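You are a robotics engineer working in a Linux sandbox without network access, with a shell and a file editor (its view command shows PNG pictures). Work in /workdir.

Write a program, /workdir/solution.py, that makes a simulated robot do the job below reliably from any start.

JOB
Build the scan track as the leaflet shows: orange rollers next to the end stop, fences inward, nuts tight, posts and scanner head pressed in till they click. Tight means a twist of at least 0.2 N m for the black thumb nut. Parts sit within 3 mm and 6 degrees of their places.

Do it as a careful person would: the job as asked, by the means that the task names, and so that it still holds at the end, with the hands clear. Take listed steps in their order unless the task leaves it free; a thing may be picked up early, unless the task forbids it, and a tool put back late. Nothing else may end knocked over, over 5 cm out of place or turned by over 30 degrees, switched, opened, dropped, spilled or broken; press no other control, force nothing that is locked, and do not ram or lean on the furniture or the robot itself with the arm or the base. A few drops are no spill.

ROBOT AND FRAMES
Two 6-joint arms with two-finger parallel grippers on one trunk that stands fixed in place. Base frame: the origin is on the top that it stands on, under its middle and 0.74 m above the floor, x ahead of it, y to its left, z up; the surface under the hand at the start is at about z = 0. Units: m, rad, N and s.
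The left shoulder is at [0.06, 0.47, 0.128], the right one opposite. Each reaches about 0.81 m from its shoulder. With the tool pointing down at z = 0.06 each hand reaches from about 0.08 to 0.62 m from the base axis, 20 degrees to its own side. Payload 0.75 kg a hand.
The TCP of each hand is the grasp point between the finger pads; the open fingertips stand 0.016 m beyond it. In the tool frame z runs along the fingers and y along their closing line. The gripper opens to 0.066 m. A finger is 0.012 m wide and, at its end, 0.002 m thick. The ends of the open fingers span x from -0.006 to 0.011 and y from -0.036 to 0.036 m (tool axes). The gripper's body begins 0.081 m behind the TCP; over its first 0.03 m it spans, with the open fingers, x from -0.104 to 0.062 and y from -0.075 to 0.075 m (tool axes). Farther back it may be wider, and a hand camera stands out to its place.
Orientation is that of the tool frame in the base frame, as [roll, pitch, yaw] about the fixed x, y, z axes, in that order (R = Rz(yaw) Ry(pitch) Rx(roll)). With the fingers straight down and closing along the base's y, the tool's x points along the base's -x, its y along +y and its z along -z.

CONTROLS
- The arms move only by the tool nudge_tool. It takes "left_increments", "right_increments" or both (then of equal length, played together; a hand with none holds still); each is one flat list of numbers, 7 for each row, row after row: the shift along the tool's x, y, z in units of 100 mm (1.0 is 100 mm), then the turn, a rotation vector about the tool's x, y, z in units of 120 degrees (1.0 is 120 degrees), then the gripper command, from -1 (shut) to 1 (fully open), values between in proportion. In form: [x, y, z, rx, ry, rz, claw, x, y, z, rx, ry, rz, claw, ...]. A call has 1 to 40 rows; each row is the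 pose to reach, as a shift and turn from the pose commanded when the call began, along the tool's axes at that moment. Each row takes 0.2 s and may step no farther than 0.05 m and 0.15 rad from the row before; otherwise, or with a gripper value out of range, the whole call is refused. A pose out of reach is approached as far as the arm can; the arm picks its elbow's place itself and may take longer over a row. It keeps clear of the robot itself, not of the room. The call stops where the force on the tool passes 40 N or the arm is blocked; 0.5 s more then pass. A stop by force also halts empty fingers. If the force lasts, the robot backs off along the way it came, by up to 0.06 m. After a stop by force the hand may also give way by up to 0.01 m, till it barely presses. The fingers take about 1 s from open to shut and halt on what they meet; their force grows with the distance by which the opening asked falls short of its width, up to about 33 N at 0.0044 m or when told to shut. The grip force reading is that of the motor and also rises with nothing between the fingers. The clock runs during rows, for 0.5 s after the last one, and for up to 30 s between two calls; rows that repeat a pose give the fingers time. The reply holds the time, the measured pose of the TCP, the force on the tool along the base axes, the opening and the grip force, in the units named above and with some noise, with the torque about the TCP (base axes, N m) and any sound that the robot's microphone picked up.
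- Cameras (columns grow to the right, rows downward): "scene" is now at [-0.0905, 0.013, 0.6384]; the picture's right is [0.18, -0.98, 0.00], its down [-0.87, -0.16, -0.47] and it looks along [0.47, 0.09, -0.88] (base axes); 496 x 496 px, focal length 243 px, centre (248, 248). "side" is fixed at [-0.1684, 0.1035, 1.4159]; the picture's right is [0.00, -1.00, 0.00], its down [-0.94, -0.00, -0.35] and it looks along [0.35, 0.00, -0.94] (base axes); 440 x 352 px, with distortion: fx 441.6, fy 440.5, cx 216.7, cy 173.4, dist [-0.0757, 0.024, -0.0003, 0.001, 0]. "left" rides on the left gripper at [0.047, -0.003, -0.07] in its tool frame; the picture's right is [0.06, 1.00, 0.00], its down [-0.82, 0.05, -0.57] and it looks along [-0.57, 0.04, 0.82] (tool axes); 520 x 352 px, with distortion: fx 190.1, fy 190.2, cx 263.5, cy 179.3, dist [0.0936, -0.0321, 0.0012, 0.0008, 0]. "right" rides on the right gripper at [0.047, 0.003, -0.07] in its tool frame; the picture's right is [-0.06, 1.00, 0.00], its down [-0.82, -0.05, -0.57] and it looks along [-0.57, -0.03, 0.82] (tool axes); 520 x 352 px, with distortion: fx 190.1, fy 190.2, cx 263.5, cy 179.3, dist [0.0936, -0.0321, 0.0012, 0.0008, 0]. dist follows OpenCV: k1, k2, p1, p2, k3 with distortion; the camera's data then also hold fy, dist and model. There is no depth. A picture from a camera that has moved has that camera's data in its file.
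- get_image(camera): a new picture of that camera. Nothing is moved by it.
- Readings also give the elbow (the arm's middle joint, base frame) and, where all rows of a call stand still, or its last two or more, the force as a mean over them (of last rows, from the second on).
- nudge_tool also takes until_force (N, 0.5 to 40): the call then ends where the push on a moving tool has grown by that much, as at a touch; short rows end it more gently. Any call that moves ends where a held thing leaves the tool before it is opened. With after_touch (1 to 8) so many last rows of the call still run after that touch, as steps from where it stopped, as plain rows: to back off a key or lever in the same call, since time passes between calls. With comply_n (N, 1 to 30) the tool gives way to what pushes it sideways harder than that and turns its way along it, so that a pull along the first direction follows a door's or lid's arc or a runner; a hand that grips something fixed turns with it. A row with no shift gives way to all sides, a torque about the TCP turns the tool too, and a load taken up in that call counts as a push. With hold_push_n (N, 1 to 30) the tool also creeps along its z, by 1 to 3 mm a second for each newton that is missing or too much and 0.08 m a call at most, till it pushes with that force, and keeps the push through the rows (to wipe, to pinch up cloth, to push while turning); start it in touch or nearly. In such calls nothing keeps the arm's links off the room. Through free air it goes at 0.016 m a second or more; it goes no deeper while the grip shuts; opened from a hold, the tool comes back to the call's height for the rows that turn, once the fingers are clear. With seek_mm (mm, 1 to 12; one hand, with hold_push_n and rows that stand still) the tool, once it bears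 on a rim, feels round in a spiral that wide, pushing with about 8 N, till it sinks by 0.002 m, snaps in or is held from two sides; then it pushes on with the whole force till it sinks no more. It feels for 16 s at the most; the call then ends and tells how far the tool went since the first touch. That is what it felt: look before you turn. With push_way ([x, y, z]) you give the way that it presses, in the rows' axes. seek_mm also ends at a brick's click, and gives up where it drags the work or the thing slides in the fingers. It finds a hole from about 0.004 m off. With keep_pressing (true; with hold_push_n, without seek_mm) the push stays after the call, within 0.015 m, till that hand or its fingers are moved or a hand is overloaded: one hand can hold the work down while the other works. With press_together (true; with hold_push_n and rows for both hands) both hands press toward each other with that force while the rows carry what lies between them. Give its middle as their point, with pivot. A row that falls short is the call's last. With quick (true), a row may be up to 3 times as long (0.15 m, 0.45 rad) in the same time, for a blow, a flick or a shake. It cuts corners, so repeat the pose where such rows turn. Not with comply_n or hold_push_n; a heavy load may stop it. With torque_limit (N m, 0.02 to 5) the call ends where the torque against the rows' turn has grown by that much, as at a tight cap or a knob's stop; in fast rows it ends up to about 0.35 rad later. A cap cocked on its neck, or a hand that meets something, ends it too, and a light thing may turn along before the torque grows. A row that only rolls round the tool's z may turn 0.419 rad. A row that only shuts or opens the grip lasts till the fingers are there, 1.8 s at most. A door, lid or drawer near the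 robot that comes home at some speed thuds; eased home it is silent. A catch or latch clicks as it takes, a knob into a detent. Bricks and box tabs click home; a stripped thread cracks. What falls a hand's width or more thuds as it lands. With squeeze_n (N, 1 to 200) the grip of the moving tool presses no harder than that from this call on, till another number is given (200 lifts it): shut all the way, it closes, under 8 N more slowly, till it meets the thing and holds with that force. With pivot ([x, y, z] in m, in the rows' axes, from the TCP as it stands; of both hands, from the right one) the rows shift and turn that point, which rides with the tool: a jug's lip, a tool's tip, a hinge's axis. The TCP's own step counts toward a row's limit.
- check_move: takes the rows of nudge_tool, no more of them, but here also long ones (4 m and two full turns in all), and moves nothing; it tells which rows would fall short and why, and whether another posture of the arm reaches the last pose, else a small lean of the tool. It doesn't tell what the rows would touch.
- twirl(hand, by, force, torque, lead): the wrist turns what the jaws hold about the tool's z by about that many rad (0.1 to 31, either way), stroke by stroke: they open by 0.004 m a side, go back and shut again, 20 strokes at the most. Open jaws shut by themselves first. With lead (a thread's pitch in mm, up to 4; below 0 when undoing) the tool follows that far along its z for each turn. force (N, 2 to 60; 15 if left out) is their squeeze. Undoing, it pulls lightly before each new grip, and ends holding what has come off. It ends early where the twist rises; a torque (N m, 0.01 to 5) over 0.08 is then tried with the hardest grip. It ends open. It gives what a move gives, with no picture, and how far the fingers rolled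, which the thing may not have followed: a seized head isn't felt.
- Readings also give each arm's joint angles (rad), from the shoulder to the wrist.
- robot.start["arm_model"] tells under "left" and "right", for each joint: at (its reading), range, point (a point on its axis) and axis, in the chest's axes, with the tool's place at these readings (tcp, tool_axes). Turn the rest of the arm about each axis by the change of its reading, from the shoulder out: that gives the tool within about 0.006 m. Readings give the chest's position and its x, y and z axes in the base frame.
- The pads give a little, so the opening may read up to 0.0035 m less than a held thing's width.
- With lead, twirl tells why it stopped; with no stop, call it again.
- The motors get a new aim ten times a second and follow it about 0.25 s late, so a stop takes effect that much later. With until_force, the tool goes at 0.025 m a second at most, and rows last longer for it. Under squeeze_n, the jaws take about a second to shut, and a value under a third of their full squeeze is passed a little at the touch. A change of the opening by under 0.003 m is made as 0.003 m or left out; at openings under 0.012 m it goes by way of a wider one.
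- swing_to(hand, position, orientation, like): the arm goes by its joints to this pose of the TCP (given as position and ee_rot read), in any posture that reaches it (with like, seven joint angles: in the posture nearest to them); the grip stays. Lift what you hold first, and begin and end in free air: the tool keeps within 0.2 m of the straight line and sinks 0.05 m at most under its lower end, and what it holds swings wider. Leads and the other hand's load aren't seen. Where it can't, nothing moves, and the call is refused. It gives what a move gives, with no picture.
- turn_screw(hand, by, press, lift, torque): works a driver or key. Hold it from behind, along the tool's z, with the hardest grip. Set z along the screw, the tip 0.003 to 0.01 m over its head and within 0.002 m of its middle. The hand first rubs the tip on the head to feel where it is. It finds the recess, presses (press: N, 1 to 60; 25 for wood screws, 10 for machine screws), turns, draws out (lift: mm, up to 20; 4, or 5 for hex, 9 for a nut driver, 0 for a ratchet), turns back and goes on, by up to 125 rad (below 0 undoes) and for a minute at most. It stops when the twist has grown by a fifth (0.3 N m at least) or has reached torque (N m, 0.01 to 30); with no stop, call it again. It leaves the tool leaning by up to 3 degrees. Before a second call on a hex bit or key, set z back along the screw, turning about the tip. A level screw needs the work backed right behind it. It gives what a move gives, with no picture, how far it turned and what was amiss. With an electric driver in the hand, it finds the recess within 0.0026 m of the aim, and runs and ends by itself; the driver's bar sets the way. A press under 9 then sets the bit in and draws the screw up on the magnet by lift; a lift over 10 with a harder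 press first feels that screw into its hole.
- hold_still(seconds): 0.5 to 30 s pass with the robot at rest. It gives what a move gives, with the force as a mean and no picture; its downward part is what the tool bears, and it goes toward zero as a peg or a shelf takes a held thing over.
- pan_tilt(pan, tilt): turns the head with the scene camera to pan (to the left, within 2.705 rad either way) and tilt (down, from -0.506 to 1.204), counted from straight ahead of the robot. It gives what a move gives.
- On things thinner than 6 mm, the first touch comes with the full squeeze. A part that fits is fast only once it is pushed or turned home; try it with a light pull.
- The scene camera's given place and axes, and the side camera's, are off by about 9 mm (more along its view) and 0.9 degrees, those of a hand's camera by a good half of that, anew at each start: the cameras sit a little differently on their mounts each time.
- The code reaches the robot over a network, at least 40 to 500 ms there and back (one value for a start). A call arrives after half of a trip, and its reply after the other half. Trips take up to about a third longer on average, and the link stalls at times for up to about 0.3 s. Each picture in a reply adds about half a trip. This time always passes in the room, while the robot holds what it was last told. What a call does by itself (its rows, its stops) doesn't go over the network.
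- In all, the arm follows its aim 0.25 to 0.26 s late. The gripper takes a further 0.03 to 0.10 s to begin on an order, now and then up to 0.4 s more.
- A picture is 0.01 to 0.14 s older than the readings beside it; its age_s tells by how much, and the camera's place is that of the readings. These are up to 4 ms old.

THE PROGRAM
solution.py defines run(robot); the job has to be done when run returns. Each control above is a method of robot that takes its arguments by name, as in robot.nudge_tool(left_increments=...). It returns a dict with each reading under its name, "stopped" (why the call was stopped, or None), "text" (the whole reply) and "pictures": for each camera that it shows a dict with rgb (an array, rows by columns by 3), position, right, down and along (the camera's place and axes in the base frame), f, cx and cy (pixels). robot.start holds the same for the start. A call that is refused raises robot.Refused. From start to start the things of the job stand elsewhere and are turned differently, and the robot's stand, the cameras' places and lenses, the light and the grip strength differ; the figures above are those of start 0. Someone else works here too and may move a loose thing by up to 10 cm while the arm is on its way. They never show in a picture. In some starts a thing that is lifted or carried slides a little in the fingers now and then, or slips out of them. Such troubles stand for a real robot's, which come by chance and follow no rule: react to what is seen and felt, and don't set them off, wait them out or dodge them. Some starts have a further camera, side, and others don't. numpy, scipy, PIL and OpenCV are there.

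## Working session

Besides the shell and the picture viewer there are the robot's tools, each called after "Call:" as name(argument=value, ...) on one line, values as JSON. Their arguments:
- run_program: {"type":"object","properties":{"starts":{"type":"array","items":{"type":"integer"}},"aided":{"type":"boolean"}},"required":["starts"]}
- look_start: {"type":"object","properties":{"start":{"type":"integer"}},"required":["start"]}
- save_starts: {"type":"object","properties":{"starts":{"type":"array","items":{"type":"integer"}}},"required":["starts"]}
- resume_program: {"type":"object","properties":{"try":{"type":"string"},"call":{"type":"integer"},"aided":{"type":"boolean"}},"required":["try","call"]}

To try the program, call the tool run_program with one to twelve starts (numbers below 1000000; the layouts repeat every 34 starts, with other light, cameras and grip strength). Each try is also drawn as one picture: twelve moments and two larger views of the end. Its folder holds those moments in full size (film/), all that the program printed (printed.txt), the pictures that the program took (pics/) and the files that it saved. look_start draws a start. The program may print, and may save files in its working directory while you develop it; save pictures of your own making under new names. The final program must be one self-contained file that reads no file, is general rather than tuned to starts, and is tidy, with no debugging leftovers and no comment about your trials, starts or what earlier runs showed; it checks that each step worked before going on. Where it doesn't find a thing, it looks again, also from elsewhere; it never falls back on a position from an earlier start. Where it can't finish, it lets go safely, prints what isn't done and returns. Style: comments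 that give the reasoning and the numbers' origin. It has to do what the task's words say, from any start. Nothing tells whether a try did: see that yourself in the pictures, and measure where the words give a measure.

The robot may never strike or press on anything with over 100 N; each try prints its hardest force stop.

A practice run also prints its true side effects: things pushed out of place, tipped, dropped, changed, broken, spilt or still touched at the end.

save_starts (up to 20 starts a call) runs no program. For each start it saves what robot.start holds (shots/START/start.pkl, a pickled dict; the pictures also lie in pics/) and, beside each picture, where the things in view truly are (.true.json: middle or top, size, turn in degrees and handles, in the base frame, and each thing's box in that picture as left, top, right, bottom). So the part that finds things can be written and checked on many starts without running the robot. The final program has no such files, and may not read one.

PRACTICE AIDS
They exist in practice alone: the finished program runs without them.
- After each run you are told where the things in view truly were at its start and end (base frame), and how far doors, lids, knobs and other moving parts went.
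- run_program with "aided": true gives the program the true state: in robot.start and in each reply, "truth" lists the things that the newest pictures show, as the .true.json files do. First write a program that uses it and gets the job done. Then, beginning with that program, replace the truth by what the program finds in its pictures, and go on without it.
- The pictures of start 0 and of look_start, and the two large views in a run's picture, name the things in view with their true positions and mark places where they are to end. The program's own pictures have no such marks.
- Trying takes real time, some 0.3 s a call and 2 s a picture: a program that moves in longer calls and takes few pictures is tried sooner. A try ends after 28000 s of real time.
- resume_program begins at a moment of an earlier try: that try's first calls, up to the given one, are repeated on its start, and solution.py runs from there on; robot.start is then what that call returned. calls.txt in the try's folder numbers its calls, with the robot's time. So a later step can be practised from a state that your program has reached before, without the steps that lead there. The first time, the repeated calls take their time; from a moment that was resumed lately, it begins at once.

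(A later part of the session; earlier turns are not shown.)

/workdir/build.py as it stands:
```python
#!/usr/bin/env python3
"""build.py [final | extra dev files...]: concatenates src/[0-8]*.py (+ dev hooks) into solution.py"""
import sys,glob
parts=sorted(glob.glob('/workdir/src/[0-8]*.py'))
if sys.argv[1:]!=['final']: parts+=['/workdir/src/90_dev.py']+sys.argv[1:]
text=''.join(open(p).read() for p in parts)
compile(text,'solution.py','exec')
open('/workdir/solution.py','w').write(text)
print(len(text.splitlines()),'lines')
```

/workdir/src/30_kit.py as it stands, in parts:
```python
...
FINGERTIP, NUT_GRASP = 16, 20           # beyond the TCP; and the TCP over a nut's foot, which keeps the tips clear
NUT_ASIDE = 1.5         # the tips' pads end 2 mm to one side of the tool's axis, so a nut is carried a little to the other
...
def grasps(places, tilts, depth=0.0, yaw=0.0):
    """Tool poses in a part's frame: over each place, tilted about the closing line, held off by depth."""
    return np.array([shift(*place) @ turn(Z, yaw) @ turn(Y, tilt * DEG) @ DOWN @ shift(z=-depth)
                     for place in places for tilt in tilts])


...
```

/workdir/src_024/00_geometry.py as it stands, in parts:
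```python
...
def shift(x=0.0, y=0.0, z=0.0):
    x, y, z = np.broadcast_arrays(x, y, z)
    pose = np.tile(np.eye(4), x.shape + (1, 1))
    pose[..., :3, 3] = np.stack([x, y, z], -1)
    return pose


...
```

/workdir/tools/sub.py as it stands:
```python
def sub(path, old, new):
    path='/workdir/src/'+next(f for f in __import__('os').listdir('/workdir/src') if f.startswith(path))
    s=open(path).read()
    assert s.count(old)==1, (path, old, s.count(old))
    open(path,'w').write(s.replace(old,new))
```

```bash
cd /workdir && cat dev/h.py | head -60; export PYTHONPATH=tools:dev:$PYTHONPATH; K=nut python3 dev/t_plan.py 9 33; python3 - <<'E'
from sub import sub
sub('30', "(-25, -20, -15, -10, -4, 0, 4, 10))", "(-30, -25, -20, -15, -10, -4, 0, 4, 10, 20, 30))")
E
K=nut python3 dev/t_plan.py 9 33
```

```text
import glob,pickle,json,sys,time,os
import numpy as np,cv2
np.set_printoptions(suppress=True,precision=2,linewidth=200)
for _p in sorted(glob.glob('/workdir/src/[0-8]*.py')): exec(compile(open(_p).read(),_p,'exec'),globals())
sys.path.insert(0,'/workdir/dev')
from lay import things
class Fake:
    class Refused(Exception): pass
    def __init__(s,start): s.start=start
def shot(s): return pickle.load(open(f'/workdir/shots/{s}/start.pkl','rb'))
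def canvas(pic,scale=3,hide=False):
    im=pic.rgb.copy()
    if hide: im[pic.hidden]=im[pic.hidden]//2+np.array([60,0,60],np.uint8)
    return cv2.resize(np.ascontiguousarray(im[...,::-1]),None,fx=scale,fy=scale,interpolation=cv2.INTER_CUBIC)
def dots(im,px,scale=3,col=(0,255,0),r=1):
    for u,v in px:
        x,y=int(round((u+.5)*scale-.5)),int(round((v+.5)*scale-.5))
        if 0<=x<im.shape[1] and 0<=y<im.shape[0]: im[y:y+r,x:x+r]=col
def draw(im,pic,kind,pose,scale=3,col=(0,255,0),others=(),r=2):
    dots(im,Outline(pic,kind.shape,pose,others).pixels,scale,col,r)
def crop(im,scale,x0,y0,x1,y1): return im[y0*scale:y1*scale,x0*scale:x1*scale]
def tile(ims,cols):
    h=max(i.shape[0] for i in ims);w=max(i.shape[1] for i in ims)
    ims=[np.pad(i,((0,h-i.shape[0]),(0,w-i.shape[1]),(0,0))) for i in ims]
    while len(ims)%cols: ims.append(np.zeros_like(ims[0]))
    return np.vstack([np.hstack(ims[i:i+cols]) for i in range(0,len(ims),cols)])
def save(im,name='a'): cv2.imwrite(f'/workdir/view/{name}.png',im)
def yaw_of(T): return np.degrees(np.arctan2(T[1,0],T[0,0]))
def show(T): return '(%.1f %.1f %.1f | yaw %.1f tilt %.1f)'%(*T[:3,3],yaw_of(T),np.degrees(np.arccos(np.clip(T[2,2],-1,1))))
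def load_log(run):
    f=open(glob.glob(f'/workdir/runs/{run}/log.pkl')[0],'rb'); L=[]
    while True:
        try: L.append(pickle.load(f))
        except EOFError: break
    for name,kw,r in L[1:]:
        if isinstance(r,dict):
            for p in (r.get('pictures') or {}).values(): p['rgb']=cv2.imdecode(p['rgb'],1)
    return L
class Loader(pickle.Unpickler):
    def persistent_load(s,pid): return None if pid=='robot' else globals()[pid[6:]] if pid.startswith('class ') else globals()[pid]
def load_ck(run,n=None):
    fs=sorted(glob.glob(f'/workdir/runs/{run}/ck/*.pkl'))
    if n is not None: fs=[f for f in fs if int(os.path.basename(f)[:4])<=n]
    return Loader(open(fs[-1],'rb')).load()
class One:
    def __init__(s,r,start=None): s.r=r; s.start=start
    def get_image(s,camera): return s.r
def pic_at(L,n,bench):
    bench.robot=One(L[n][2],L[0][2]); cam=L[n][1]['camera']
    r=next(L[k][2] for k in range(n,-1,-1) if isinstance(L[k][2],dict) and 'left_position' in L[k][2])
    for a in bench.arms: a.clicks=0; a.read(r)
    return bench.picture(cam)
def true_bench(s):
    b=Bench(Fake(shot(s))); T=things(s); P=lambda t,z=0:shift(*(1000*np.array(t['centre'][:2])),z)@turn(Z,t['yaw']*DEG)
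    for a in b.arms: a.joints=a.parking.copy()
    g=lambda n:[t for t in T if n in t['name']]
    b.parts.append(Part(FRAME,P(g('frame')[0],5)))
    ro=np.array([t['centre'][:2] for t in g('roller')])*1000; tray=Part(TRAY,shift(ro[:,0].min()+138,ro[0,1])); b.parts.append(tray)
    for t in g('roller'): b.parts.append(Part(ORANGE if 'brake' in t['name'] else STEEL,shift(*(1000*np.array(t['centre'])))@turn(Z,np.pi/2),tray))
    st=Part(STAND,shift(ro[:,0].min()+193,ro[0,1]-620)); b.parts.append(st)
9 nut R16(15,15)>t>L4!L8/0 R16(15,15)>t>L4!L9/0 R4!R8/0 FAIL 8s
33 nut R14(0,0)>t>L4!L8/0 R14(0,0)>t>L4!L8/0 R22(4,4)!L40/4 R4!L8/0 8s
9 nut R16(15,15)>t>L4!L8/0 R16(15,15)>t>L4!L9/0 R4!R8/0 R17(20,20)>t>R5!R9/0 10s
33 nut R14(0,0)>t>L4!L8/0 R14(0,0)>t>L4!L8/0 R22(4,4)!L40/4 R4!L8/0 9s
```

```bash
cd /workdir && export PYTHONPATH=tools:dev:$PYTHONPATH; grep "PLAN nut" runs/024_start135/dev.log | cut -c1-200; python3 - <<'E'
from sub import sub
sub('30', "    kind.grasps = grasps([(0, 0, NUT_GRASP)], (-30, -25, -20, -15, -10, -4, 0, 4, 10, 20, 30)) @ shift(x=-NUT_ASIDE)",
 "    tilts = (-30, -25, -20, -15, -10, -4, 0, 4, 10, 15, 20, 25, 30)       # about the point where the tips touch\n    kind.grasps = grasps([(0, 0, NUT_GRASP - 11)], tilts, depth=11) @ shift(x=-NUT_ASIDE)")
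E
(K=nut python3 dev/t_plan.py $(seq 0 16) > /tmp/p1.txt &  K=nut python3 dev/t_plan.py $(seq 17 33) > /tmp/p2.txt; wait); cat /tmp/p1.txt /tmp/p2.txt
```

```text
#338 PLAN nut right cost 14.2 final False (235.8 -219.9 20.2|yaw 166.5 tilt 180.0) (175.0 -25.0 20.0|yaw -150.0 tilt 180.0)
#358 PLAN nut left cost 4.2 final True (174.6 -25.6 19.1|yaw -150.0 tilt 180.0) (378.8 243.8 71.4|yaw -86.3 tilt 179.8)
#381 PLAN nut left cost 4.9 final False (377.5 244.1 79.6|yaw -86.2 tilt 179.8) None
#443 PLAN nut right cost 14.3 final False (141.3 -174.2 20.2|yaw 151.4 tilt 180.0) (175.0 -25.0 20.0|yaw -0.0 tilt 180.0)
#468 PLAN nut left cost 4.3 final True (176.0 -27.0 19.2|yaw 0.0 tilt 180.0) (226.1 233.4 71.8|yaw -116.3 tilt 179.8)
#492 PLAN nut left cost 4.9 final False (226.2 233.5 80.2|yaw -116.3 tilt 179.7) None
#553 PLAN nut right cost 20.9 final True (214.5 -132.6 19.9|yaw 156.2 tilt 176.0) (393.6 4.6 71.1|yaw 33.8 tilt 176.2)
#584 PLAN nut left cost 34.7 final False (393.6 4.6 79.5|yaw 153.8 tilt 176.2) None
#673 PLAN nut right cost 4.4 final True (269.6 -156.3 19.9|yaw -49.7 tilt 180.0) (242.5 -4.2 71.1|yaw 3.8 tilt 179.6)
#683 PLAN nut right cost 4.7 final True (290.2 -227.9 20.0|yaw -170.4 tilt 180.0) (242.5 -4.2 71.1|yaw -26.2 tilt 179.6)
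#709 PLAN nut left cost 5.1 final False (241.7 -5.9 79.8|yaw -131.3 tilt 179.6) None
0 nut L4!L8/0 L6!L9/0 R14(0,0)>t>L4!L9/0 R15(10,10)>t>L4!L9/0 10s
1 nut L4!L9/0 L14(0,0)!L28/0 L4!L8/0 L4!L8/0 5s
2 nut R14(0,0)>t>L4!L8/0 R15(10,10)>t>L4!L9/0 R4!R9/0 R4!R9/0 10s
3 nut R14(0,0)>t>L4!L8/0 R14(0,0)>t>L4!L8/0 R4!R9/0 R4!R8/0 8s
4 nut R14(0,0)>t>L4!L8/0 R15(15,15)>t>L4!L8/0 R4!R8/0 R4!R9/0 9s
5 nut R14(0,0)>t>L4!L8/0 R14(0,0)>t>L4!L9/0 R4!R9/0 R4!R8/0 9s
6 nut R14(0,0)>t>L4!L8/0 R14(0,0)>t>L4!L9/0 R4!R9/0 R4!R9/0 9s
7 nut R14(0,0)>t>L4!L9/0 R14(0,0)>t>L4!L9/0 R4!R9/0 R5!R9/0 8s
8 nut R15(10,10)>t>L4!L9/0 R16(4,4)>t>L4!L9/0 R4!R9/0 R5!R8/0 12s
9 nut R15(15,15)>t>L4!L8/0 R15(15,15)>t>L4!L9/0 R4!R8/0 R16(15,15)>t>R5!R9/0 12s
10 nut L6!L8/0 R14(0,0)>t>L4!L9/0 R14(0,0)>t>L4!L9/0 R4!R9/0 14s
11 nut R14(0,0)>t>L4!L8/0 R14(0,0)>t>L4!L9/0 R5!R9/0 R4!R8/0 10s
12 nut R15(15,15)>t>L4!L9/0 R15(15,15)>t>L4!L9/0 R4!R8/0 R4!R9/0 9s
13 nut R14(0,0)>t>L4!L9/0 R14(0,0)>t>L4!L8/0 R4!R8/0 R5!R8/0 10s
14 nut R14(0,0)>t>L4!L8/0 R4!R8/0 R15(10,10)>t>L4!L8/0 R4!R8/0 8s
15 nut R14(0,0)>t>L4!L9/0 R15(15,15)>t>L4!L9/0 R4!R8/0 R4!R9/0 8s
16 nut L4!L8/0 L6!L8/0 R16(0,0)>t>L6!L13/0 R14(4,4)>t>L4!L8/0 8s
17 nut R16(20,20)>t>L4!L9/0 R15(10,10)>t>L4!L8/0 R4!R9/0 R4!R9/0 8s
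18 nut R15(15,15)>t>L4!L9/0 R14(4,4)>t>L4!L9/0 R4!R8/0 R4!R8/0 8s
19 nut L4!L8/0 L4!L8/0 L4!L8/0 R15(10,10)>t>L4!L9/0 7s
20 nut R14(0,0)>t>L4!L8/0 R14(0,0)>t>L4!L8/0 R4!R8/0 R4!R8/0 10s
21 nut R14(0,0)>t>L4!L8/0 R14(0,0)>t>L4!L9/0 R4!R9/0 R4!R9/0 8s
22 nut R14(0,0)>t>L4!L8/0 R14(0,0)>t>L4!L8/0 R4!R8/0 R4!R8/0 8s
23 nut R4!L9/0 R6!L8/0 R4!R8/0 R4!R9/0 3s
24 nut L6!L8/0 R14(0,0)>t>L4!L8/0 R16(0,0)>t>L6!L12/0 R6!L8/0 10s
25 nut L15(4,4)>t>L4!L8/0 L16(15,15)>t>L4!L9/0 R17(4,4)>t>L6!L9/0 R4!R8/0 12s
26 nut R14(0,0)>t>L4!L9/0 R14(0,0)>t>L4!L9/0 R6!R12/0 R4!R9/0 8s
27 nut R14(0,0)>t>L4!L8/0 R15(10,10)>t>L4!L8/0 R4!R9/0 R4!R9/0 9s
28 nut R17(15,15)>t>L4!L8/0 R5!L9/0 R4!R9/0 R14(4,4)>t>R4!R9/0 9s
29 nut R15(10,10)>t>L4!L8/0 R15(10,10)>t>L4!L9/0 R4!R8/0 R4!L8/0 8s
30 nut R14(0,0)>t>L4!L8/0 R14(0,0)>t>L4!L9/0 R4!R9/0 R4!R9/0 8s
31 nut L4!L8/0 R14(0,0)>t>L4!L9/0 R7!R14/0 R11(0,0)!R8/0 11s
32 nut R14(0,0)>t>L4!L8/0 R14(4,4)>t>L4!L8/0 R4!R9/0 R4!R9/0 8s
33 nut R14(0,0)>t>L4!L8/0 R14(0,0)>t>L4!L8/0 R22(4,4)!L40/4 R4!L8/0 11s
```

```bash
cd /workdir && export PYTHONPATH=tools:dev:$PYTHONPATH; (K=sca python3 dev/t_plan.py $(seq 0 16) > /tmp/p1.txt &  K=sca python3 dev/t_plan.py $(seq 17 33) > /tmp/p2.txt; wait); cat /tmp/p1.txt /tmp/p2.txt | tr '\n' ';'; python3 build.py && rm -rf src_025 && cp -r src src_025
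```

```text
0 sca R15(45,45)!L0/0 2s;1 sca L9(35,35)!L0/0 0s;2 sca R1!R1/15 0s;3 sca R3!L0/5 0s;4 sca R2!L2/20 0s;5 sca R5!L1/10 0s;6 sca R5!L0/5 0s;7 sca R2!L1/15 0s;8 sca R0!R0/5 0s;9 sca R0!R1/10 0s;10 sca R12(40,40)!L0/0 1s;11 sca R7!L0/0 0s;12 sca R1!L0/5 0s;13 sca R2!L0/0 0s;14 sca R1!R1/15 0s;15 sca R1!L1/10 0s;16 sca R18(50,50)!L0/0 1s;17 sca R1!L0/0 0s;18 sca R0!R1/10 0s;19 sca L10(35,35)!L0/0 1s;20 sca R3!L1/15 0s;21 sca R2!L1/10 0s;22 sca R3!L1/15 0s;23 sca R0!R0/0 0s;24 sca R16(50,50)!L0/0 1s;25 sca R11(40,40)!L0/0 1s;26 sca R5!L1/10 0s;27 sca R1!R1/15 0s;28 sca R0!R0/5 0s;29 sca R7!L0/0 0s;30 sca R5!L1/10 0s;31 sca R7!L1/10 0s;32 sca R1!R1/15 0s;33 sca R9(35,35)!L0/0 0s;2186 lines
```

Call:
run_program(starts=[177,202,172,203,178,179,171,186,194,201,182,197])

```text
start 177: the program ran to its end; ended at 2992 s after 1391 calls; force stops 0; side effects: none; picture: runs/025_start177/film.png
truly, at the start (base frame, m): track frame middle [0.333, 0.012, 0.03], turned -92.0 degrees; steel roller middle [0.278, 0.29, 0.024], turned -180.0 degrees; steel roller middle [0.368, 0.29, 0.024], turned 0.0 degrees; steel roller middle [0.416, 0.29, 0.024], turned -180.0 degrees; steel roller middle [0.506, 0.29, 0.024], turned 0.0 degrees; steel roller middle [0.554, 0.29, 0.024], turned -180.0 degrees; brake roller middle [0.322, 0.29, 0.024], turned 0.0 degrees; brake roller middle [0.46, 0.29, 0.024], turned 0.0 degrees; end stop middle [0.594, -0.39, 0.033], turned 17.0 degrees; guide rail middle [0.499, 0.015, 0.015], turned -94.0 degrees; guide rail middle [0.552, -0.001, 0.015], turned -90.0 degrees; arch beam middle [0.403, -0.39, 0.008], turned -96.0 degrees; black thumb nut middle [0.109, -0.146, 0.007], turned 18.0 degrees; black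 thumb nut middle [0.112, -0.323, 0.007], turned -17.0 degrees; black thumb nut middle [0.343, -0.219, 0.007], turned -132.0 degrees; black thumb nut middle [0.21, -0.257, 0.007], turned -153.0 degrees
truly, at the end (base frame, m): track frame middle [0.333, 0.012, 0.03], turned -92.0 degrees; steel roller middle [0.338, 0.171, 0.038], turned -92.0 degrees; steel roller middle [0.336, 0.122, 0.038], turned 89.0 degrees; steel roller middle [0.334, 0.027, 0.038], turned -92.0 degrees; steel roller middle [0.335, 0.074, 0.038], turned -92.0 degrees; steel roller middle [0.333, -0.022, 0.038], turned 88.0 degrees; brake roller middle [0.33, -0.117, 0.038], turned -91.0 degrees; brake roller middle [0.332, -0.069, 0.038], turned 89.0 degrees; end stop middle [0.33, -0.157, 0.04], turned 89.0 degrees; guide rail middle [0.258, 0.029, 0.06], turned -92.0 degrees; guide rail middle [0.41, 0.024, 0.06], turned 89.0 degrees; arch beam middle [0.334, 0.028, 0.083], turned 162.0 degrees; black thumb nut middle [0.406, -0.095, 0.058], turned -82.0 degrees; black thumb nut middle [0.413, 0.145, 0.058], turned -3.0 degrees; black thumb nut middle [0.254, -0.091, 0.058], turned -16.0 degrees; black thumb nut middle [0.261, 0.149, 0.058], turned -65.0 degrees
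the hand does not come to rest around a nut; trying again
the scanner head is not where it was; trying again
the scanner head was not found; trying again
the scanner head was not found; trying again
the scanner head is not where it was; trying again
the scanner head was not found; trying again
the scanner head was not found; trying again
stopped: the scanner head was not found. Not done: scanner head

start 202: the program ran to its end; ended at 1883 s after 1071 calls; force stops 0; side effects: none; picture: runs/025_start202/film.png
truly, at the start (base frame, m): track frame middle [0.35, -0.06, 0.03], turned -90.0 degrees; steel roller middle [0.278, 0.24, 0.024], turned 180.0 degrees; steel roller middle [0.368, 0.24, 0.024], turned 0.0 degrees; steel roller middle [0.416, 0.24, 0.024], turned 180.0 degrees; steel roller middle [0.506, 0.24, 0.024], turned 0.0 degrees; steel roller middle [0.554, 0.24, 0.024], turned 180.0 degrees; brake roller middle [0.322, 0.24, 0.024], turned 0.0 degrees; brake roller middle [0.46, 0.24, 0.024], turned 0.0 degrees; end stop middle [0.682, -0.402, 0.033], turned -29.0 degrees; guide rail middle [0.51, -0.083, 0.015], turned -91.0 degrees; guide rail middle [0.559, -0.024, 0.015], turned -90.0 degrees; arch beam middle [0.399, -0.384, 0.008], turned -86.0 degrees; black thumb nut middle [0.179, -0.181, 0.007], turned -78.0 degrees; black thumb nut middle [0.243, -0.29, 0.007], turned 9.0 degrees; black thumb nut middle [0.298, -0.344, 0.007], turned 110.0 degrees; black thumb nut middle [0.192, -0.361, 0.007], turned -57.0 degrees
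truly, at the end (base frame, m): track frame middle [0.35, -0.061, 0.03], turned -90.0 degrees; steel roller middle [0.35, -0.093, 0.038], turned -90.0 degrees; steel roller middle [0.349, 0.098, 0.038], turned 90.0 degrees; steel roller middle [0.349, 0.05, 0.038], turned -90.0 degrees; steel roller middle [0.351, -0.046, 0.038], turned 90.0 degrees; steel roller middle [0.351, 0.002, 0.038], turned -90.0 degrees; brake roller middle [0.348, -0.19, 0.038], turned -90.0 degrees; brake roller middle [0.35, -0.142, 0.038], turned -90.0 degrees; end stop middle [0.349, -0.229, 0.04], turned -90.0 degrees; guide rail middle [0.274, -0.045, 0.06], turned -90.0 degrees; guide rail middle [0.426, -0.046, 0.06], turned 90.0 degrees; arch beam middle [0.351, -0.045, 0.155], turned 0.0 degrees; black thumb nut middle [0.274, 0.075, 0.058], turned 88.0 degrees; black thumb nut middle [0.426, -0.166, 0.058], turned -153.0 degrees; black thumb nut middle [0.426, 0.074, 0.058], turned -133.0 degrees; black thumb nut middle [0.274, -0.165, 0.058], turned 8.0 degrees
the right arm was stopped on its way: stopped in row 11 (right hand): the held thing left the tool; the commanded pose is now the measured one; trying again
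the scanner head was not found; trying again
the scan track is built

start 172: the program ran to its end; ended at 1660 s after 956 calls; force stops 0; side effects: none; picture: runs/025_start172/film.png
truly, at the start (base frame, m): track frame middle [0.331, -0.05, 0.03], turned -98.0 degrees; steel roller middle [0.278, 0.24, 0.024], turned -180.0 degrees; steel roller middle [0.368, 0.24, 0.024], turned 0.0 degrees; steel roller middle [0.416, 0.24, 0.024], turned -180.0 degrees; steel roller middle [0.506, 0.24, 0.024], turned 0.0 degrees; steel roller middle [0.554, 0.24, 0.024], turned -180.0 degrees; brake roller middle [0.322, 0.24, 0.024], turned 0.0 degrees; brake roller middle [0.46, 0.24, 0.024], turned 0.0 degrees; end stop middle [0.615, -0.461, 0.033], turned 4.0 degrees; guide rail middle [0.519, -0.088, 0.015], turned -91.0 degrees; guide rail middle [0.566, -0.045, 0.015], turned -90.0 degrees; arch beam middle [0.413, -0.557, 0.008], turned 173.0 degrees; black thumb nut middle [0.223, -0.307, 0.007], turned 161.0 degrees; black thumb nut middle [0.391, -0.366, 0.007], turned 98.0 degrees; black thumb nut middle [0.32, -0.311, 0.007], turned 74.0 degrees; black thumb nut middle [0.292, -0.388, 0.007], turned 78.0 degrees
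truly, at the end (base frame, m): track frame middle [0.33, -0.049, 0.03], turned -98.0 degrees; steel roller middle [0.332, -0.035, 0.038], turned -98.0 degrees; steel roller middle [0.346, 0.06, 0.038], turned 82.0 degrees; steel roller middle [0.34, 0.012, 0.038], turned -98.0 degrees; steel roller middle [0.353, 0.108, 0.038], turned -98.0 degrees; steel roller middle [0.326, -0.082, 0.038], turned -98.0 degrees; brake roller middle [0.313, -0.178, 0.038], turned -98.0 degrees; brake roller middle [0.318, -0.13, 0.038], turned 82.0 degrees; end stop middle [0.305, -0.217, 0.04], turned 82.0 degrees; guide rail middle [0.256, -0.023, 0.06], turned -98.0 degrees; guide rail middle [0.407, -0.044, 0.06], turned 82.0 degrees; arch beam middle [0.332, -0.034, 0.155], turned -8.0 degrees; black thumb nut middle [0.39, -0.164, 0.058], turned 7.0 degrees; black thumb nut middle [0.273, 0.095, 0.058], turned 171.0 degrees; black thumb nut middle [0.424, 0.074, 0.058], turned 28.0 degrees; black thumb nut middle [0.24, -0.143, 0.058], turned 157.0 degrees
the scan track is built

start 203: the program ran to its end; ended at 3550 s after 2442 calls; force stops 0; side effects: none; picture: runs/025_start203/film.png
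truly, at the start (base frame, m): track frame middle [0.312, 0.104, 0.03], turned -86.0 degrees; steel roller middle [0.278, 0.39, 0.024], turned -180.0 degrees; steel roller middle [0.368, 0.39, 0.024], turned 0.0 degrees; steel roller middle [0.416, 0.39, 0.024], turned -180.0 degrees; steel roller middle [0.506, 0.39, 0.024], turned 0.0 degrees; steel roller middle [0.554, 0.39, 0.024], turned -180.0 degrees; brake roller middle [0.322, 0.39, 0.024], turned 0.0 degrees; brake roller middle [0.46, 0.39, 0.024], turned 0.0 degrees; end stop middle [0.598, -0.253, 0.033], turned 10.0 degrees; guide rail middle [0.496, 0.122, 0.015], turned -83.0 degrees; guide rail middle [0.564, 0.119, 0.015], turned -89.0 degrees; arch beam middle [0.387, -0.227, 0.008], turned -85.0 degrees; black thumb nut middle [0.216, -0.133, 0.007], turned -117.0 degrees; black thumb nut middle [0.142, -0.174, 0.007], turned -73.0 degrees; black thumb nut middle [0.27, -0.156, 0.007], turned 116.0 degrees; black thumb nut middle [0.237, -0.22, 0.007], turned -68.0 degrees
truly, at the end (base frame, m): track frame middle [0.311, 0.105, 0.03], turned -86.0 degrees; steel roller middle [0.3, 0.263, 0.038], turned -86.0 degrees; steel roller middle [0.304, 0.216, 0.038], turned 94.0 degrees; steel roller middle [0.308, 0.167, 0.038], turned -86.0 degrees; steel roller middle [0.31, 0.119, 0.038], turned 94.0 degrees; steel roller middle [0.312, 0.071, 0.038], turned -86.0 degrees; brake roller middle [0.315, 0.024, 0.038], turned 94.0 degrees; brake roller middle [0.319, -0.024, 0.038], turned 94.0 degrees; end stop middle [0.322, -0.063, 0.04], turned 94.0 degrees; guide rail middle [0.234, 0.115, 0.06], turned -86.0 degrees; guide rail middle [0.385, 0.124, 0.06], turned 94.0 degrees; arch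 beam middle [0.309, 0.12, 0.155], turned 4.0 degrees; black thumb nut middle [0.394, 0.005, 0.058], turned 133.0 degrees; black thumb nut middle [0.242, -0.005, 0.058], turned 138.0 degrees; black thumb nut middle [0.226, 0.234, 0.058], turned 61.0 degrees; black thumb nut middle [0.378, 0.245, 0.058], turned 62.0 degrees
the end stop is not where it was; trying again
the post does not go into its place; trying again
the post does not go into its place; trying again
the post does not go into its place; trying again
the post does not go into its place; trying again
the post does not go into its place; trying again
the post does not go into its place; trying again
the post does not go into its place; trying again
the scan track is built

start 178: the program ran to its end; ended at 1648 s after 930 calls; force stops 0; side effects: none; picture: runs/025_start178/film.png
truly, at the start (base frame, m): track frame middle [0.233, -0.047, 0.03], turned -94.0 degrees; steel roller middle [0.178, 0.24, 0.024], turned -180.0 degrees; steel roller middle [0.268, 0.24, 0.024], turned 0.0 degrees; steel roller middle [0.316, 0.24, 0.024], turned -180.0 degrees; steel roller middle [0.406, 0.24, 0.024], turned 0.0 degrees; steel roller middle [0.454, 0.24, 0.024], turned -180.0 degrees; brake roller middle [0.222, 0.24, 0.024], turned 0.0 degrees; brake roller middle [0.36, 0.24, 0.024], turned 0.0 degrees; end stop middle [0.498, -0.404, 0.033], turned 64.0 degrees; guide rail middle [0.406, -0.061, 0.015], turned -93.0 degrees; guide rail middle [0.462, -0.03, 0.015], turned -91.0 degrees; arch beam middle [0.343, -0.537, 0.008], turned -177.0 degrees; black thumb nut middle [0.024, -0.299, 0.007], turned 82.0 degrees; black thumb nut middle [0.135, -0.293, 0.007], turned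 -162.0 degrees; black thumb nut middle [0.213, -0.3, 0.007], turned -171.0 degrees; black thumb nut middle [0.305, -0.349, 0.007], turned 102.0 degrees
truly, at the end (base frame, m): track frame middle [0.231, -0.046, 0.03], turned -94.0 degrees; steel roller middle [0.236, 0.016, 0.038], turned -94.0 degrees; steel roller middle [0.229, -0.079, 0.038], turned 86.0 degrees; steel roller middle [0.238, 0.065, 0.038], turned -94.0 degrees; steel roller middle [0.242, 0.112, 0.038], turned 86.0 degrees; steel roller middle [0.233, -0.031, 0.038], turned -94.0 degrees; brake roller middle [0.224, -0.175, 0.038], turned -94.0 degrees; brake roller middle [0.225, -0.126, 0.038], turned -94.0 degrees; end stop middle [0.22, -0.215, 0.04], turned 86.0 degrees; guide rail middle [0.156, -0.025, 0.06], turned -94.0 degrees; guide rail middle [0.307, -0.037, 0.06], turned 86.0 degrees; arch beam middle [0.231, -0.031, 0.155], turned 176.0 degrees; black thumb nut middle [0.148, -0.146, 0.058], turned 113.0 degrees; black thumb nut middle [0.3, -0.155, 0.058], turned -80.0 degrees; black thumb nut middle [0.164, 0.094, 0.058], turned -103.0 degrees; black thumb nut middle [0.316, 0.084, 0.058], turned 40.0 degrees
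the nut is not where it was; trying again
the scan track is built

start 179: the program ran to its end; ended at 1534 s after 843 calls; force stops 0; side effects: none; picture: runs/025_start179/film.png
truly, at the start (base frame, m): track frame middle [0.241, -0.034, 0.03], turned -86.0 degrees; steel roller middle [0.178, 0.29, 0.024], turned -180.0 degrees; steel roller middle [0.268, 0.29, 0.024], turned 0.0 degrees; steel roller middle [0.316, 0.29, 0.024], turned -180.0 degrees; steel roller middle [0.406, 0.29, 0.024], turned 0.0 degrees; steel roller middle [0.454, 0.29, 0.024], turned -180.0 degrees; brake roller middle [0.222, 0.29, 0.024], turned 0.0 degrees; brake roller middle [0.36, 0.29, 0.024], turned 0.0 degrees; end stop middle [0.438, -0.316, 0.033], turned 18.0 degrees; guide rail middle [0.413, 0.005, 0.015], turned -90.0 degrees; guide rail middle [0.455, -0.056, 0.015], turned 91.0 degrees; arch beam middle [0.297, -0.396, 0.008], turned 92.0 degrees; black thumb nut middle [0.014, -0.248, 0.007], turned 156.0 degrees; black thumb nut middle [0.152, -0.381, 0.007], turned -1.0 degrees; black thumb nut middle [0.142, -0.257, 0.007], turned -86.0 degrees; black thumb nut middle [0.237, -0.307, 0.007], turned 65.0 degrees
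truly, at the end (base frame, m): track frame middle [0.24, -0.034, 0.03], turned -86.0 degrees; steel roller middle [0.243, -0.067, 0.038], turned -86.0 degrees; steel roller middle [0.239, -0.019, 0.038], turned 94.0 degrees; steel roller middle [0.235, 0.029, 0.038], turned -86.0 degrees; steel roller middle [0.231, 0.077, 0.038], turned 95.0 degrees; steel roller middle [0.228, 0.124, 0.038], turned -85.0 degrees; brake roller middle [0.246, -0.114, 0.038], turned -86.0 degrees; brake roller middle [0.249, -0.163, 0.038], turned -86.0 degrees; end stop middle [0.252, -0.202, 0.04], turned 94.0 degrees; guide rail middle [0.162, -0.025, 0.06], turned -86.0 degrees; guide rail middle [0.313, -0.012, 0.06], turned 94.0 degrees; arch beam middle [0.237, -0.02, 0.155], turned -176.0 degrees; black thumb nut middle [0.324, -0.132, 0.058], turned 96.0 degrees; black thumb nut middle [0.305, 0.107, 0.058], turned 78.0 degrees; black thumb nut middle [0.153, 0.095, 0.058], turned 3.0 degrees; black thumb nut middle [0.172, -0.144, 0.058], turned -57.0 degrees
the scan track is built

start 171: the program ran to its end; ended at 1723 s after 1019 calls; force stops 0; side effects: none; picture: runs/025_start171/film.png
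truly, at the start (base frame, m): track frame middle [0.227, 0.225, 0.03], turned -10.0 degrees; steel roller middle [0.278, 0.54, 0.024], turned -180.0 degrees; steel roller middle [0.368, 0.54, 0.024], turned 0.0 degrees; steel roller middle [0.416, 0.54, 0.024], turned -180.0 degrees; steel roller middle [0.506, 0.54, 0.024], turned 0.0 degrees; steel roller middle [0.554, 0.54, 0.024], turned -180.0 degrees; brake roller middle [0.322, 0.54, 0.024], turned 0.0 degrees; brake roller middle [0.46, 0.54, 0.024], turned 0.0 degrees; end stop middle [0.643, -0.113, 0.033], turned 63.0 degrees; guide rail middle [0.498, 0.202, 0.015], turned -93.0 degrees; guide rail middle [0.566, 0.255, 0.015], turned -90.0 degrees; arch beam middle [0.384, -0.1, 0.008], turned -90.0 degrees; black thumb nut middle [0.15, 0.008, 0.007], turned 91.0 degrees; black thumb nut middle [0.236, -0.045, 0.007], turned 53.0 degrees; black thumb nut middle [0.244, 0.035, 0.007], turned 98.0 degrees; black thumb nut middle [0.337, 0.025, 0.007], turned 93.0 degrees
truly, at the end (base frame, m): track frame middle [0.227, 0.227, 0.03], turned -10.0 degrees; steel roller middle [0.213, 0.229, 0.038], turned -10.0 degrees; steel roller middle [0.26, 0.222, 0.038], turned 170.0 degrees; steel roller middle [0.166, 0.239, 0.038], turned -10.0 degrees; steel roller middle [0.119, 0.248, 0.038], turned 169.0 degrees; steel roller middle [0.071, 0.255, 0.038], turned -10.0 degrees; brake roller middle [0.355, 0.204, 0.038], turned 170.0 degrees; brake roller middle [0.307, 0.213, 0.038], turned 170.0 degrees; end stop middle [0.394, 0.197, 0.04], turned 170.0 degrees; guide rail middle [0.199, 0.156, 0.06], turned -11.0 degrees; guide rail middle [0.226, 0.305, 0.06], turned 169.0 degrees; arch beam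 middle [0.214, 0.231, 0.155], turned 80.0 degrees; black thumb nut middle [0.344, 0.283, 0.058], turned 135.0 degrees; black thumb nut middle [0.317, 0.133, 0.058], turned 121.0 degrees; black thumb nut middle [0.108, 0.326, 0.058], turned 108.0 degrees; black thumb nut middle [0.081, 0.177, 0.058], turned -93.0 degrees
the left arm was stopped on its way: stopped in row 6 (left hand): the held thing left the tool; the commanded pose is now the measured one; trying again
the scan track is built

start 186: the program ran to its end; ended at 2117 s after 1076 calls; force stops 0; side effects: none; picture: runs/025_start186/film.png
truly, at the start (base frame, m): track frame middle [0.36, 0.159, 0.03], turned -89.0 degrees; steel roller middle [0.278, 0.44, 0.024], turned 180.0 degrees; steel roller middle [0.368, 0.44, 0.024], turned 0.0 degrees; steel roller middle [0.416, 0.44, 0.024], turned 180.0 degrees; steel roller middle [0.506, 0.44, 0.024], turned 0.0 degrees; steel roller middle [0.554, 0.44, 0.024], turned 180.0 degrees; brake roller middle [0.322, 0.44, 0.024], turned 0.0 degrees; brake roller middle [0.46, 0.44, 0.024], turned 0.0 degrees; end stop middle [0.541, -0.194, 0.033], turned 16.0 degrees; guide rail middle [0.521, 0.152, 0.015], turned -90.0 degrees; guide rail middle [0.566, 0.155, 0.015], turned -90.0 degrees; arch beam middle [0.404, -0.222, 0.008], turned -91.0 degrees; black thumb nut middle [0.159, -0.003, 0.007], turned 71.0 degrees; black thumb nut middle [0.171, -0.126, 0.007], turned -157.0 degrees; black thumb nut middle [0.251, -0.071, 0.007], turned 53.0 degrees; black thumb nut middle [0.205, -0.2, 0.007], turned -72.0 degrees
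truly, at the end (base frame, m): track frame middle [0.359, 0.159, 0.03], turned -89.0 degrees; steel roller middle [0.359, 0.223, 0.038], turned -89.0 degrees; steel roller middle [0.358, 0.27, 0.038], turned 91.0 degrees; steel roller middle [0.357, 0.319, 0.038], turned -89.0 degrees; steel roller middle [0.359, 0.175, 0.038], turned 90.0 degrees; steel roller middle [0.359, 0.126, 0.038], turned -89.0 degrees; brake roller middle [0.361, 0.079, 0.038], turned 91.0 degrees; brake roller middle [0.362, 0.03, 0.038], turned 91.0 degrees; end stop middle [0.363, -0.01, 0.04], turned 91.0 degrees; guide rail middle [0.284, 0.173, 0.06], turned -89.0 degrees; guide rail middle [0.435, 0.175, 0.06], turned 91.0 degrees; arch beam middle [0.362, 0.193, 0.137], turned -9.0 degrees; black thumb nut middle [0.434, 0.295, 0.058], turned -168.0 degrees; black thumb nut middle [0.285, 0.053, 0.058], turned 75.0 degrees; black thumb nut middle [0.282, 0.293, 0.058], turned 113.0 degrees; black thumb nut middle [0.437, 0.055, 0.058], turned -95.0 degrees
the rail is not where it was; trying again
the scanner head is not where it was; trying again
no hand can reach the scanner head as needed; trying again
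no hand can reach the scanner head as needed; trying again
the scanner head was not found; trying again
the scanner head was not found; trying again
the scanner head was not found; trying again
stopped: the scanner head was not found. Not done: scanner head

start 194: the program ran to its end; ended at 1585 s after 935 calls; force stops 0; side effects: none; picture: runs/025_start194/film.png
truly, at the start (base frame, m): track frame middle [0.349, 0.151, 0.03], turned -93.0 degrees; steel roller middle [0.278, 0.44, 0.024], turned 180.0 degrees; steel roller middle [0.368, 0.44, 0.024], turned 0.0 degrees; steel roller middle [0.416, 0.44, 0.024], turned 180.0 degrees; steel roller middle [0.506, 0.44, 0.024], turned 0.0 degrees; steel roller middle [0.554, 0.44, 0.024], turned 180.0 degrees; brake roller middle [0.322, 0.44, 0.024], turned 0.0 degrees; brake roller middle [0.46, 0.44, 0.024], turned 0.0 degrees; end stop middle [0.629, -0.15, 0.033], turned -119.0 degrees; guide rail middle [0.526, 0.184, 0.015], turned -90.0 degrees; guide rail middle [0.566, 0.155, 0.015], turned -90.0 degrees; arch beam middle [0.537, -0.344, 0.008], turned 8.0 degrees; black thumb nut middle [0.182, -0.094, 0.007], turned 164.0 degrees; black thumb nut middle [0.124, -0.204, 0.007], turned 16.0 degrees; black thumb nut middle [0.303, -0.087, 0.007], turned 90.0 degrees; black thumb nut middle [0.326, -0.17, 0.007], turned -101.0 degrees
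truly, at the end (base frame, m): track frame middle [0.349, 0.151, 0.03], turned -93.0 degrees; steel roller middle [0.356, 0.31, 0.038], turned 87.0 degrees; steel roller middle [0.353, 0.214, 0.038], turned -93.0 degrees; steel roller middle [0.355, 0.262, 0.038], turned 87.0 degrees; steel roller middle [0.346, 0.118, 0.038], turned -93.0 degrees; steel roller middle [0.349, 0.167, 0.038], turned 87.0 degrees; brake roller middle [0.343, 0.023, 0.038], turned -93.0 degrees; brake roller middle [0.345, 0.07, 0.038], turned -93.0 degrees; end stop middle [0.341, -0.017, 0.04], turned -92.0 degrees; guide rail middle [0.273, 0.169, 0.06], turned -93.0 degrees; guide rail middle [0.426, 0.163, 0.06], turned 87.0 degrees; arch beam middle [0.348, 0.165, 0.155], turned 177.0 degrees; black thumb nut middle [0.431, 0.282, 0.058], turned 74.0 degrees; black thumb nut middle [0.268, 0.05, 0.058], turned 46.0 degrees; black thumb nut middle [0.42, 0.043, 0.058], turned -41.0 degrees; black thumb nut middle [0.279, 0.289, 0.058], turned 56.0 degrees
the scan track is built

start 201: the program ran to its end; ended at 1599 s after 902 calls; force stops 0; side effects: none; picture: runs/025_start201/film.png
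truly, at the start (base frame, m): track frame middle [0.355, 0.056, 0.03], turned -89.0 degrees; steel roller middle [0.278, 0.34, 0.024], turned 180.0 degrees; steel roller middle [0.368, 0.34, 0.024], turned 0.0 degrees; steel roller middle [0.416, 0.34, 0.024], turned 180.0 degrees; steel roller middle [0.506, 0.34, 0.024], turned 0.0 degrees; steel roller middle [0.554, 0.34, 0.024], turned 180.0 degrees; brake roller middle [0.322, 0.34, 0.024], turned 0.0 degrees; brake roller middle [0.46, 0.34, 0.024], turned 0.0 degrees; end stop middle [0.611, -0.301, 0.033], turned 6.0 degrees; guide rail middle [0.523, 0.07, 0.015], turned -91.0 degrees; guide rail middle [0.566, 0.055, 0.015], turned -90.0 degrees; arch beam middle [0.582, -0.441, 0.008], turned -174.0 degrees; black thumb nut middle [0.157, -0.079, 0.007], turned 81.0 degrees; black thumb nut middle [0.323, -0.165, 0.007], turned -51.0 degrees; black thumb nut middle [0.253, -0.247, 0.007], turned -20.0 degrees; black thumb nut middle [0.421, -0.191, 0.007], turned 76.0 degrees
truly, at the end (base frame, m): track frame middle [0.355, 0.056, 0.03], turned -89.0 degrees; steel roller middle [0.353, 0.215, 0.038], turned -89.0 degrees; steel roller middle [0.352, 0.167, 0.038], turned 91.0 degrees; steel roller middle [0.354, 0.12, 0.038], turned -89.0 degrees; steel roller middle [0.355, 0.071, 0.038], turned 91.0 degrees; steel roller middle [0.355, 0.023, 0.038], turned -89.0 degrees; brake roller middle [0.355, -0.025, 0.038], turned 91.0 degrees; brake roller middle [0.357, -0.072, 0.038], turned -89.0 degrees; end stop middle [0.358, -0.113, 0.04], turned -89.0 degrees; guide rail middle [0.279, 0.07, 0.06], turned -89.0 degrees; guide rail middle [0.431, 0.071, 0.06], turned 91.0 degrees; arch beam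 middle [0.355, 0.071, 0.155], turned 1.0 degrees; black thumb nut middle [0.429, 0.192, 0.058], turned 129.0 degrees; black thumb nut middle [0.432, -0.048, 0.058], turned 29.0 degrees; black thumb nut middle [0.277, 0.19, 0.058], turned 85.0 degrees; black thumb nut middle [0.28, -0.05, 0.058], turned 133.0 degrees
the scan track is built

start 182: the program ran to its end; ended at 1535 s after 884 calls; force stops 0; side effects: none; picture: runs/025_start182/film.png
truly, at the start (base frame, m): track frame middle [0.23, 0.007, 0.03], turned -94.0 degrees; steel roller middle [0.178, 0.29, 0.024], turned -180.0 degrees; steel roller middle [0.268, 0.29, 0.024], turned 0.0 degrees; steel roller middle [0.316, 0.29, 0.024], turned -180.0 degrees; steel roller middle [0.406, 0.29, 0.024], turned 0.0 degrees; steel roller middle [0.454, 0.29, 0.024], turned -180.0 degrees; brake roller middle [0.222, 0.29, 0.024], turned 0.0 degrees; brake roller middle [0.36, 0.29, 0.024], turned 0.0 degrees; end stop middle [0.502, -0.331, 0.033], turned -3.0 degrees; guide rail middle [0.412, 0.001, 0.015], turned -93.0 degrees; guide rail middle [0.466, 0.005, 0.015], turned -90.0 degrees; arch beam middle [0.294, -0.394, 0.008], turned -95.0 degrees; black thumb nut middle [0.025, -0.204, 0.007], turned -66.0 degrees; black thumb nut middle [-0.002, -0.32, 0.007], turned 159.0 degrees; black thumb nut middle [0.199, -0.291, 0.007], turned 73.0 degrees; black thumb nut middle [0.175, -0.369, 0.007], turned 19.0 degrees
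truly, at the end (base frame, m): track frame middle [0.23, 0.007, 0.03], turned -94.0 degrees; steel roller middle [0.241, 0.165, 0.038], turned -94.0 degrees; steel roller middle [0.236, 0.069, 0.038], turned 86.0 degrees; steel roller middle [0.232, 0.021, 0.038], turned -94.0 degrees; steel roller middle [0.238, 0.118, 0.038], turned 87.0 degrees; steel roller middle [0.228, -0.026, 0.038], turned -94.0 degrees; brake roller middle [0.225, -0.074, 0.038], turned 86.0 degrees; brake roller middle [0.222, -0.121, 0.038], turned -94.0 degrees; end stop middle [0.218, -0.161, 0.04], turned -94.0 degrees; guide rail middle [0.156, 0.027, 0.06], turned -94.0 degrees; guide rail middle [0.307, 0.017, 0.06], turned 86.0 degrees; arch beam middle [0.232, 0.021, 0.155], turned -4.0 degrees; black thumb nut middle [0.163, 0.147, 0.058], turned 37.0 degrees; black thumb nut middle [0.147, -0.093, 0.058], turned -160.0 degrees; black thumb nut middle [0.315, 0.137, 0.058], turned -94.0 degrees; black thumb nut middle [0.299, -0.103, 0.058], turned 127.0 degrees
the scan track is built

start 197: the program ran to its end; ended at 1636 s after 948 calls; force stops 0; side effects: none; picture: runs/025_start197/film.png
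truly, at the start (base frame, m): track frame middle [0.354, -0.043, 0.03], turned -89.0 degrees; steel roller middle [0.278, 0.24, 0.024], turned -180.0 degrees; steel roller middle [0.368, 0.24, 0.024], turned 0.0 degrees; steel roller middle [0.416, 0.24, 0.024], turned -180.0 degrees; steel roller middle [0.506, 0.24, 0.024], turned 0.0 degrees; steel roller middle [0.554, 0.24, 0.024], turned -180.0 degrees; brake roller middle [0.322, 0.24, 0.024], turned 0.0 degrees; brake roller middle [0.46, 0.24, 0.024], turned 0.0 degrees; end stop middle [0.589, -0.438, 0.033], turned 165.0 degrees; guide rail middle [0.515, -0.027, 0.015], turned -91.0 degrees; guide rail middle [0.562, -0.036, 0.015], turned -91.0 degrees; arch beam middle [0.409, -0.431, 0.008], turned -93.0 degrees; black thumb nut middle [0.177, -0.212, 0.007], turned -136.0 degrees; black thumb nut middle [0.275, -0.344, 0.007], turned -180.0 degrees; black thumb nut middle [0.267, -0.266, 0.007], turned 73.0 degrees; black thumb nut middle [0.341, -0.374, 0.007], turned -22.0 degrees
truly, at the end (base frame, m): track frame middle [0.352, -0.044, 0.03], turned -89.0 degrees; steel roller middle [0.351, 0.019, 0.038], turned -89.0 degrees; steel roller middle [0.351, 0.066, 0.038], turned 91.0 degrees; steel roller middle [0.351, 0.114, 0.038], turned -89.0 degrees; steel roller middle [0.352, -0.077, 0.038], turned -89.0 degrees; steel roller middle [0.353, -0.03, 0.038], turned -89.0 degrees; brake roller middle [0.353, -0.174, 0.038], turned 91.0 degrees; brake roller middle [0.352, -0.125, 0.038], turned -89.0 degrees; end stop middle [0.355, -0.213, 0.04], turned -89.0 degrees; guide rail middle [0.275, -0.029, 0.06], turned -89.0 degrees; guide rail middle [0.427, -0.028, 0.06], turned 91.0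 degrees; arch beam middle [0.35, -0.029, 0.155], turned -179.0 degrees; black thumb nut middle [0.277, -0.15, 0.058], turned 68.0 degrees; black thumb nut middle [0.274, 0.09, 0.058], turned 112.0 degrees; black thumb nut middle [0.426, 0.092, 0.058], turned 172.0 degrees; black thumb nut middle [0.429, -0.148, 0.058], turned 20.0 degrees
the nut is not where it was; trying again
the scan track is built
```

```bash
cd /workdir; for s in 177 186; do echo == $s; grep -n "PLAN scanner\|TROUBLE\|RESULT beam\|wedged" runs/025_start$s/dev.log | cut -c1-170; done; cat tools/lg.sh
```

```text
== 177
411:#477 TROUBLE the hand does not come to rest around a nut
706:#911 RESULT beam [-0.1 1.0 0.1|0.1 -0.2 0.1]
708:#911 PLAN scanner head right cost 15.5 final True (548.7 -339.1 26.8|yaw -175.5 tilt 155.3) (330.9 20.5 184.9|yaw -152.7 tilt 110.2)
744:#933   wedged? 0.2 of 10.9
763:#944   wedged? 0.0 of 9.9
782:#956   wedged? -0.3 of 9.7
815:#972 PLAN scanner head left cost 0.5 final True (332.8 24.6 194.1|yaw 117.4 tilt 170.0) (337.3 26.6 189.3|yaw 102.5 tilt 170.1)
847:#999 TROUBLE the scanner head is not where it was
911:#1072 TROUBLE the scanner head was not found
973:#1143 TROUBLE the scanner head was not found
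978:#1148 PLAN scanner head right cost 11.2 final True (337.6 14.9 112.8|yaw -101.0 tilt 129.9) (333.8 22.8 188.5|yaw 27.9 tilt 159.6)
982:#1151 TROUBLE the scanner head is not where it was
1050:#1235 TROUBLE the scanner head was not found
1115:#1313 TROUBLE the scanner head was not found
1180:#1390 TROUBLE the scanner head was not found
== 186
253:#265 TROUBLE the rail is not where it was
680:#853 RESULT beam [-0.4 0.9 0.3|-0.0 -0.2 -0.1]
682:#853 PLAN scanner head right cost 16.6 final True (465.8 -181.2 41.2|yaw -30.7 tilt 130.3) (358.5 169.0 186.7|yaw 75.6 tilt 130.1)
703:#879   wedged? 2.2 of -1.3
715:#892   wedged? -9.0 of 5.3
736:#911 TROUBLE the scanner head is not where it was
749:#924 TROUBLE no hand can reach the scanner head as needed
752:#928 TROUBLE no hand can reach the scanner head as needed
799:#967 TROUBLE the scanner head was not found
845:#1001 TROUBLE the scanner head was not found
893:#1039 TROUBLE the scanner head was not found
937:#1075 TROUBLE the scanner head was not found
#!/bin/bash
# lg.sh run from to [width]
awk -F'[# ]' -v a=$2 -v b=$3 '$2>=a && $2<=b' /workdir/runs/$1/dev.log | sed -e 's/ sd \[[^]]*\]//' -e 's/nudge_tool //' -e 's/(the readings are from after the stop); the commanded pose is now the measured one//' | cut -c1-${4:-170}
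```

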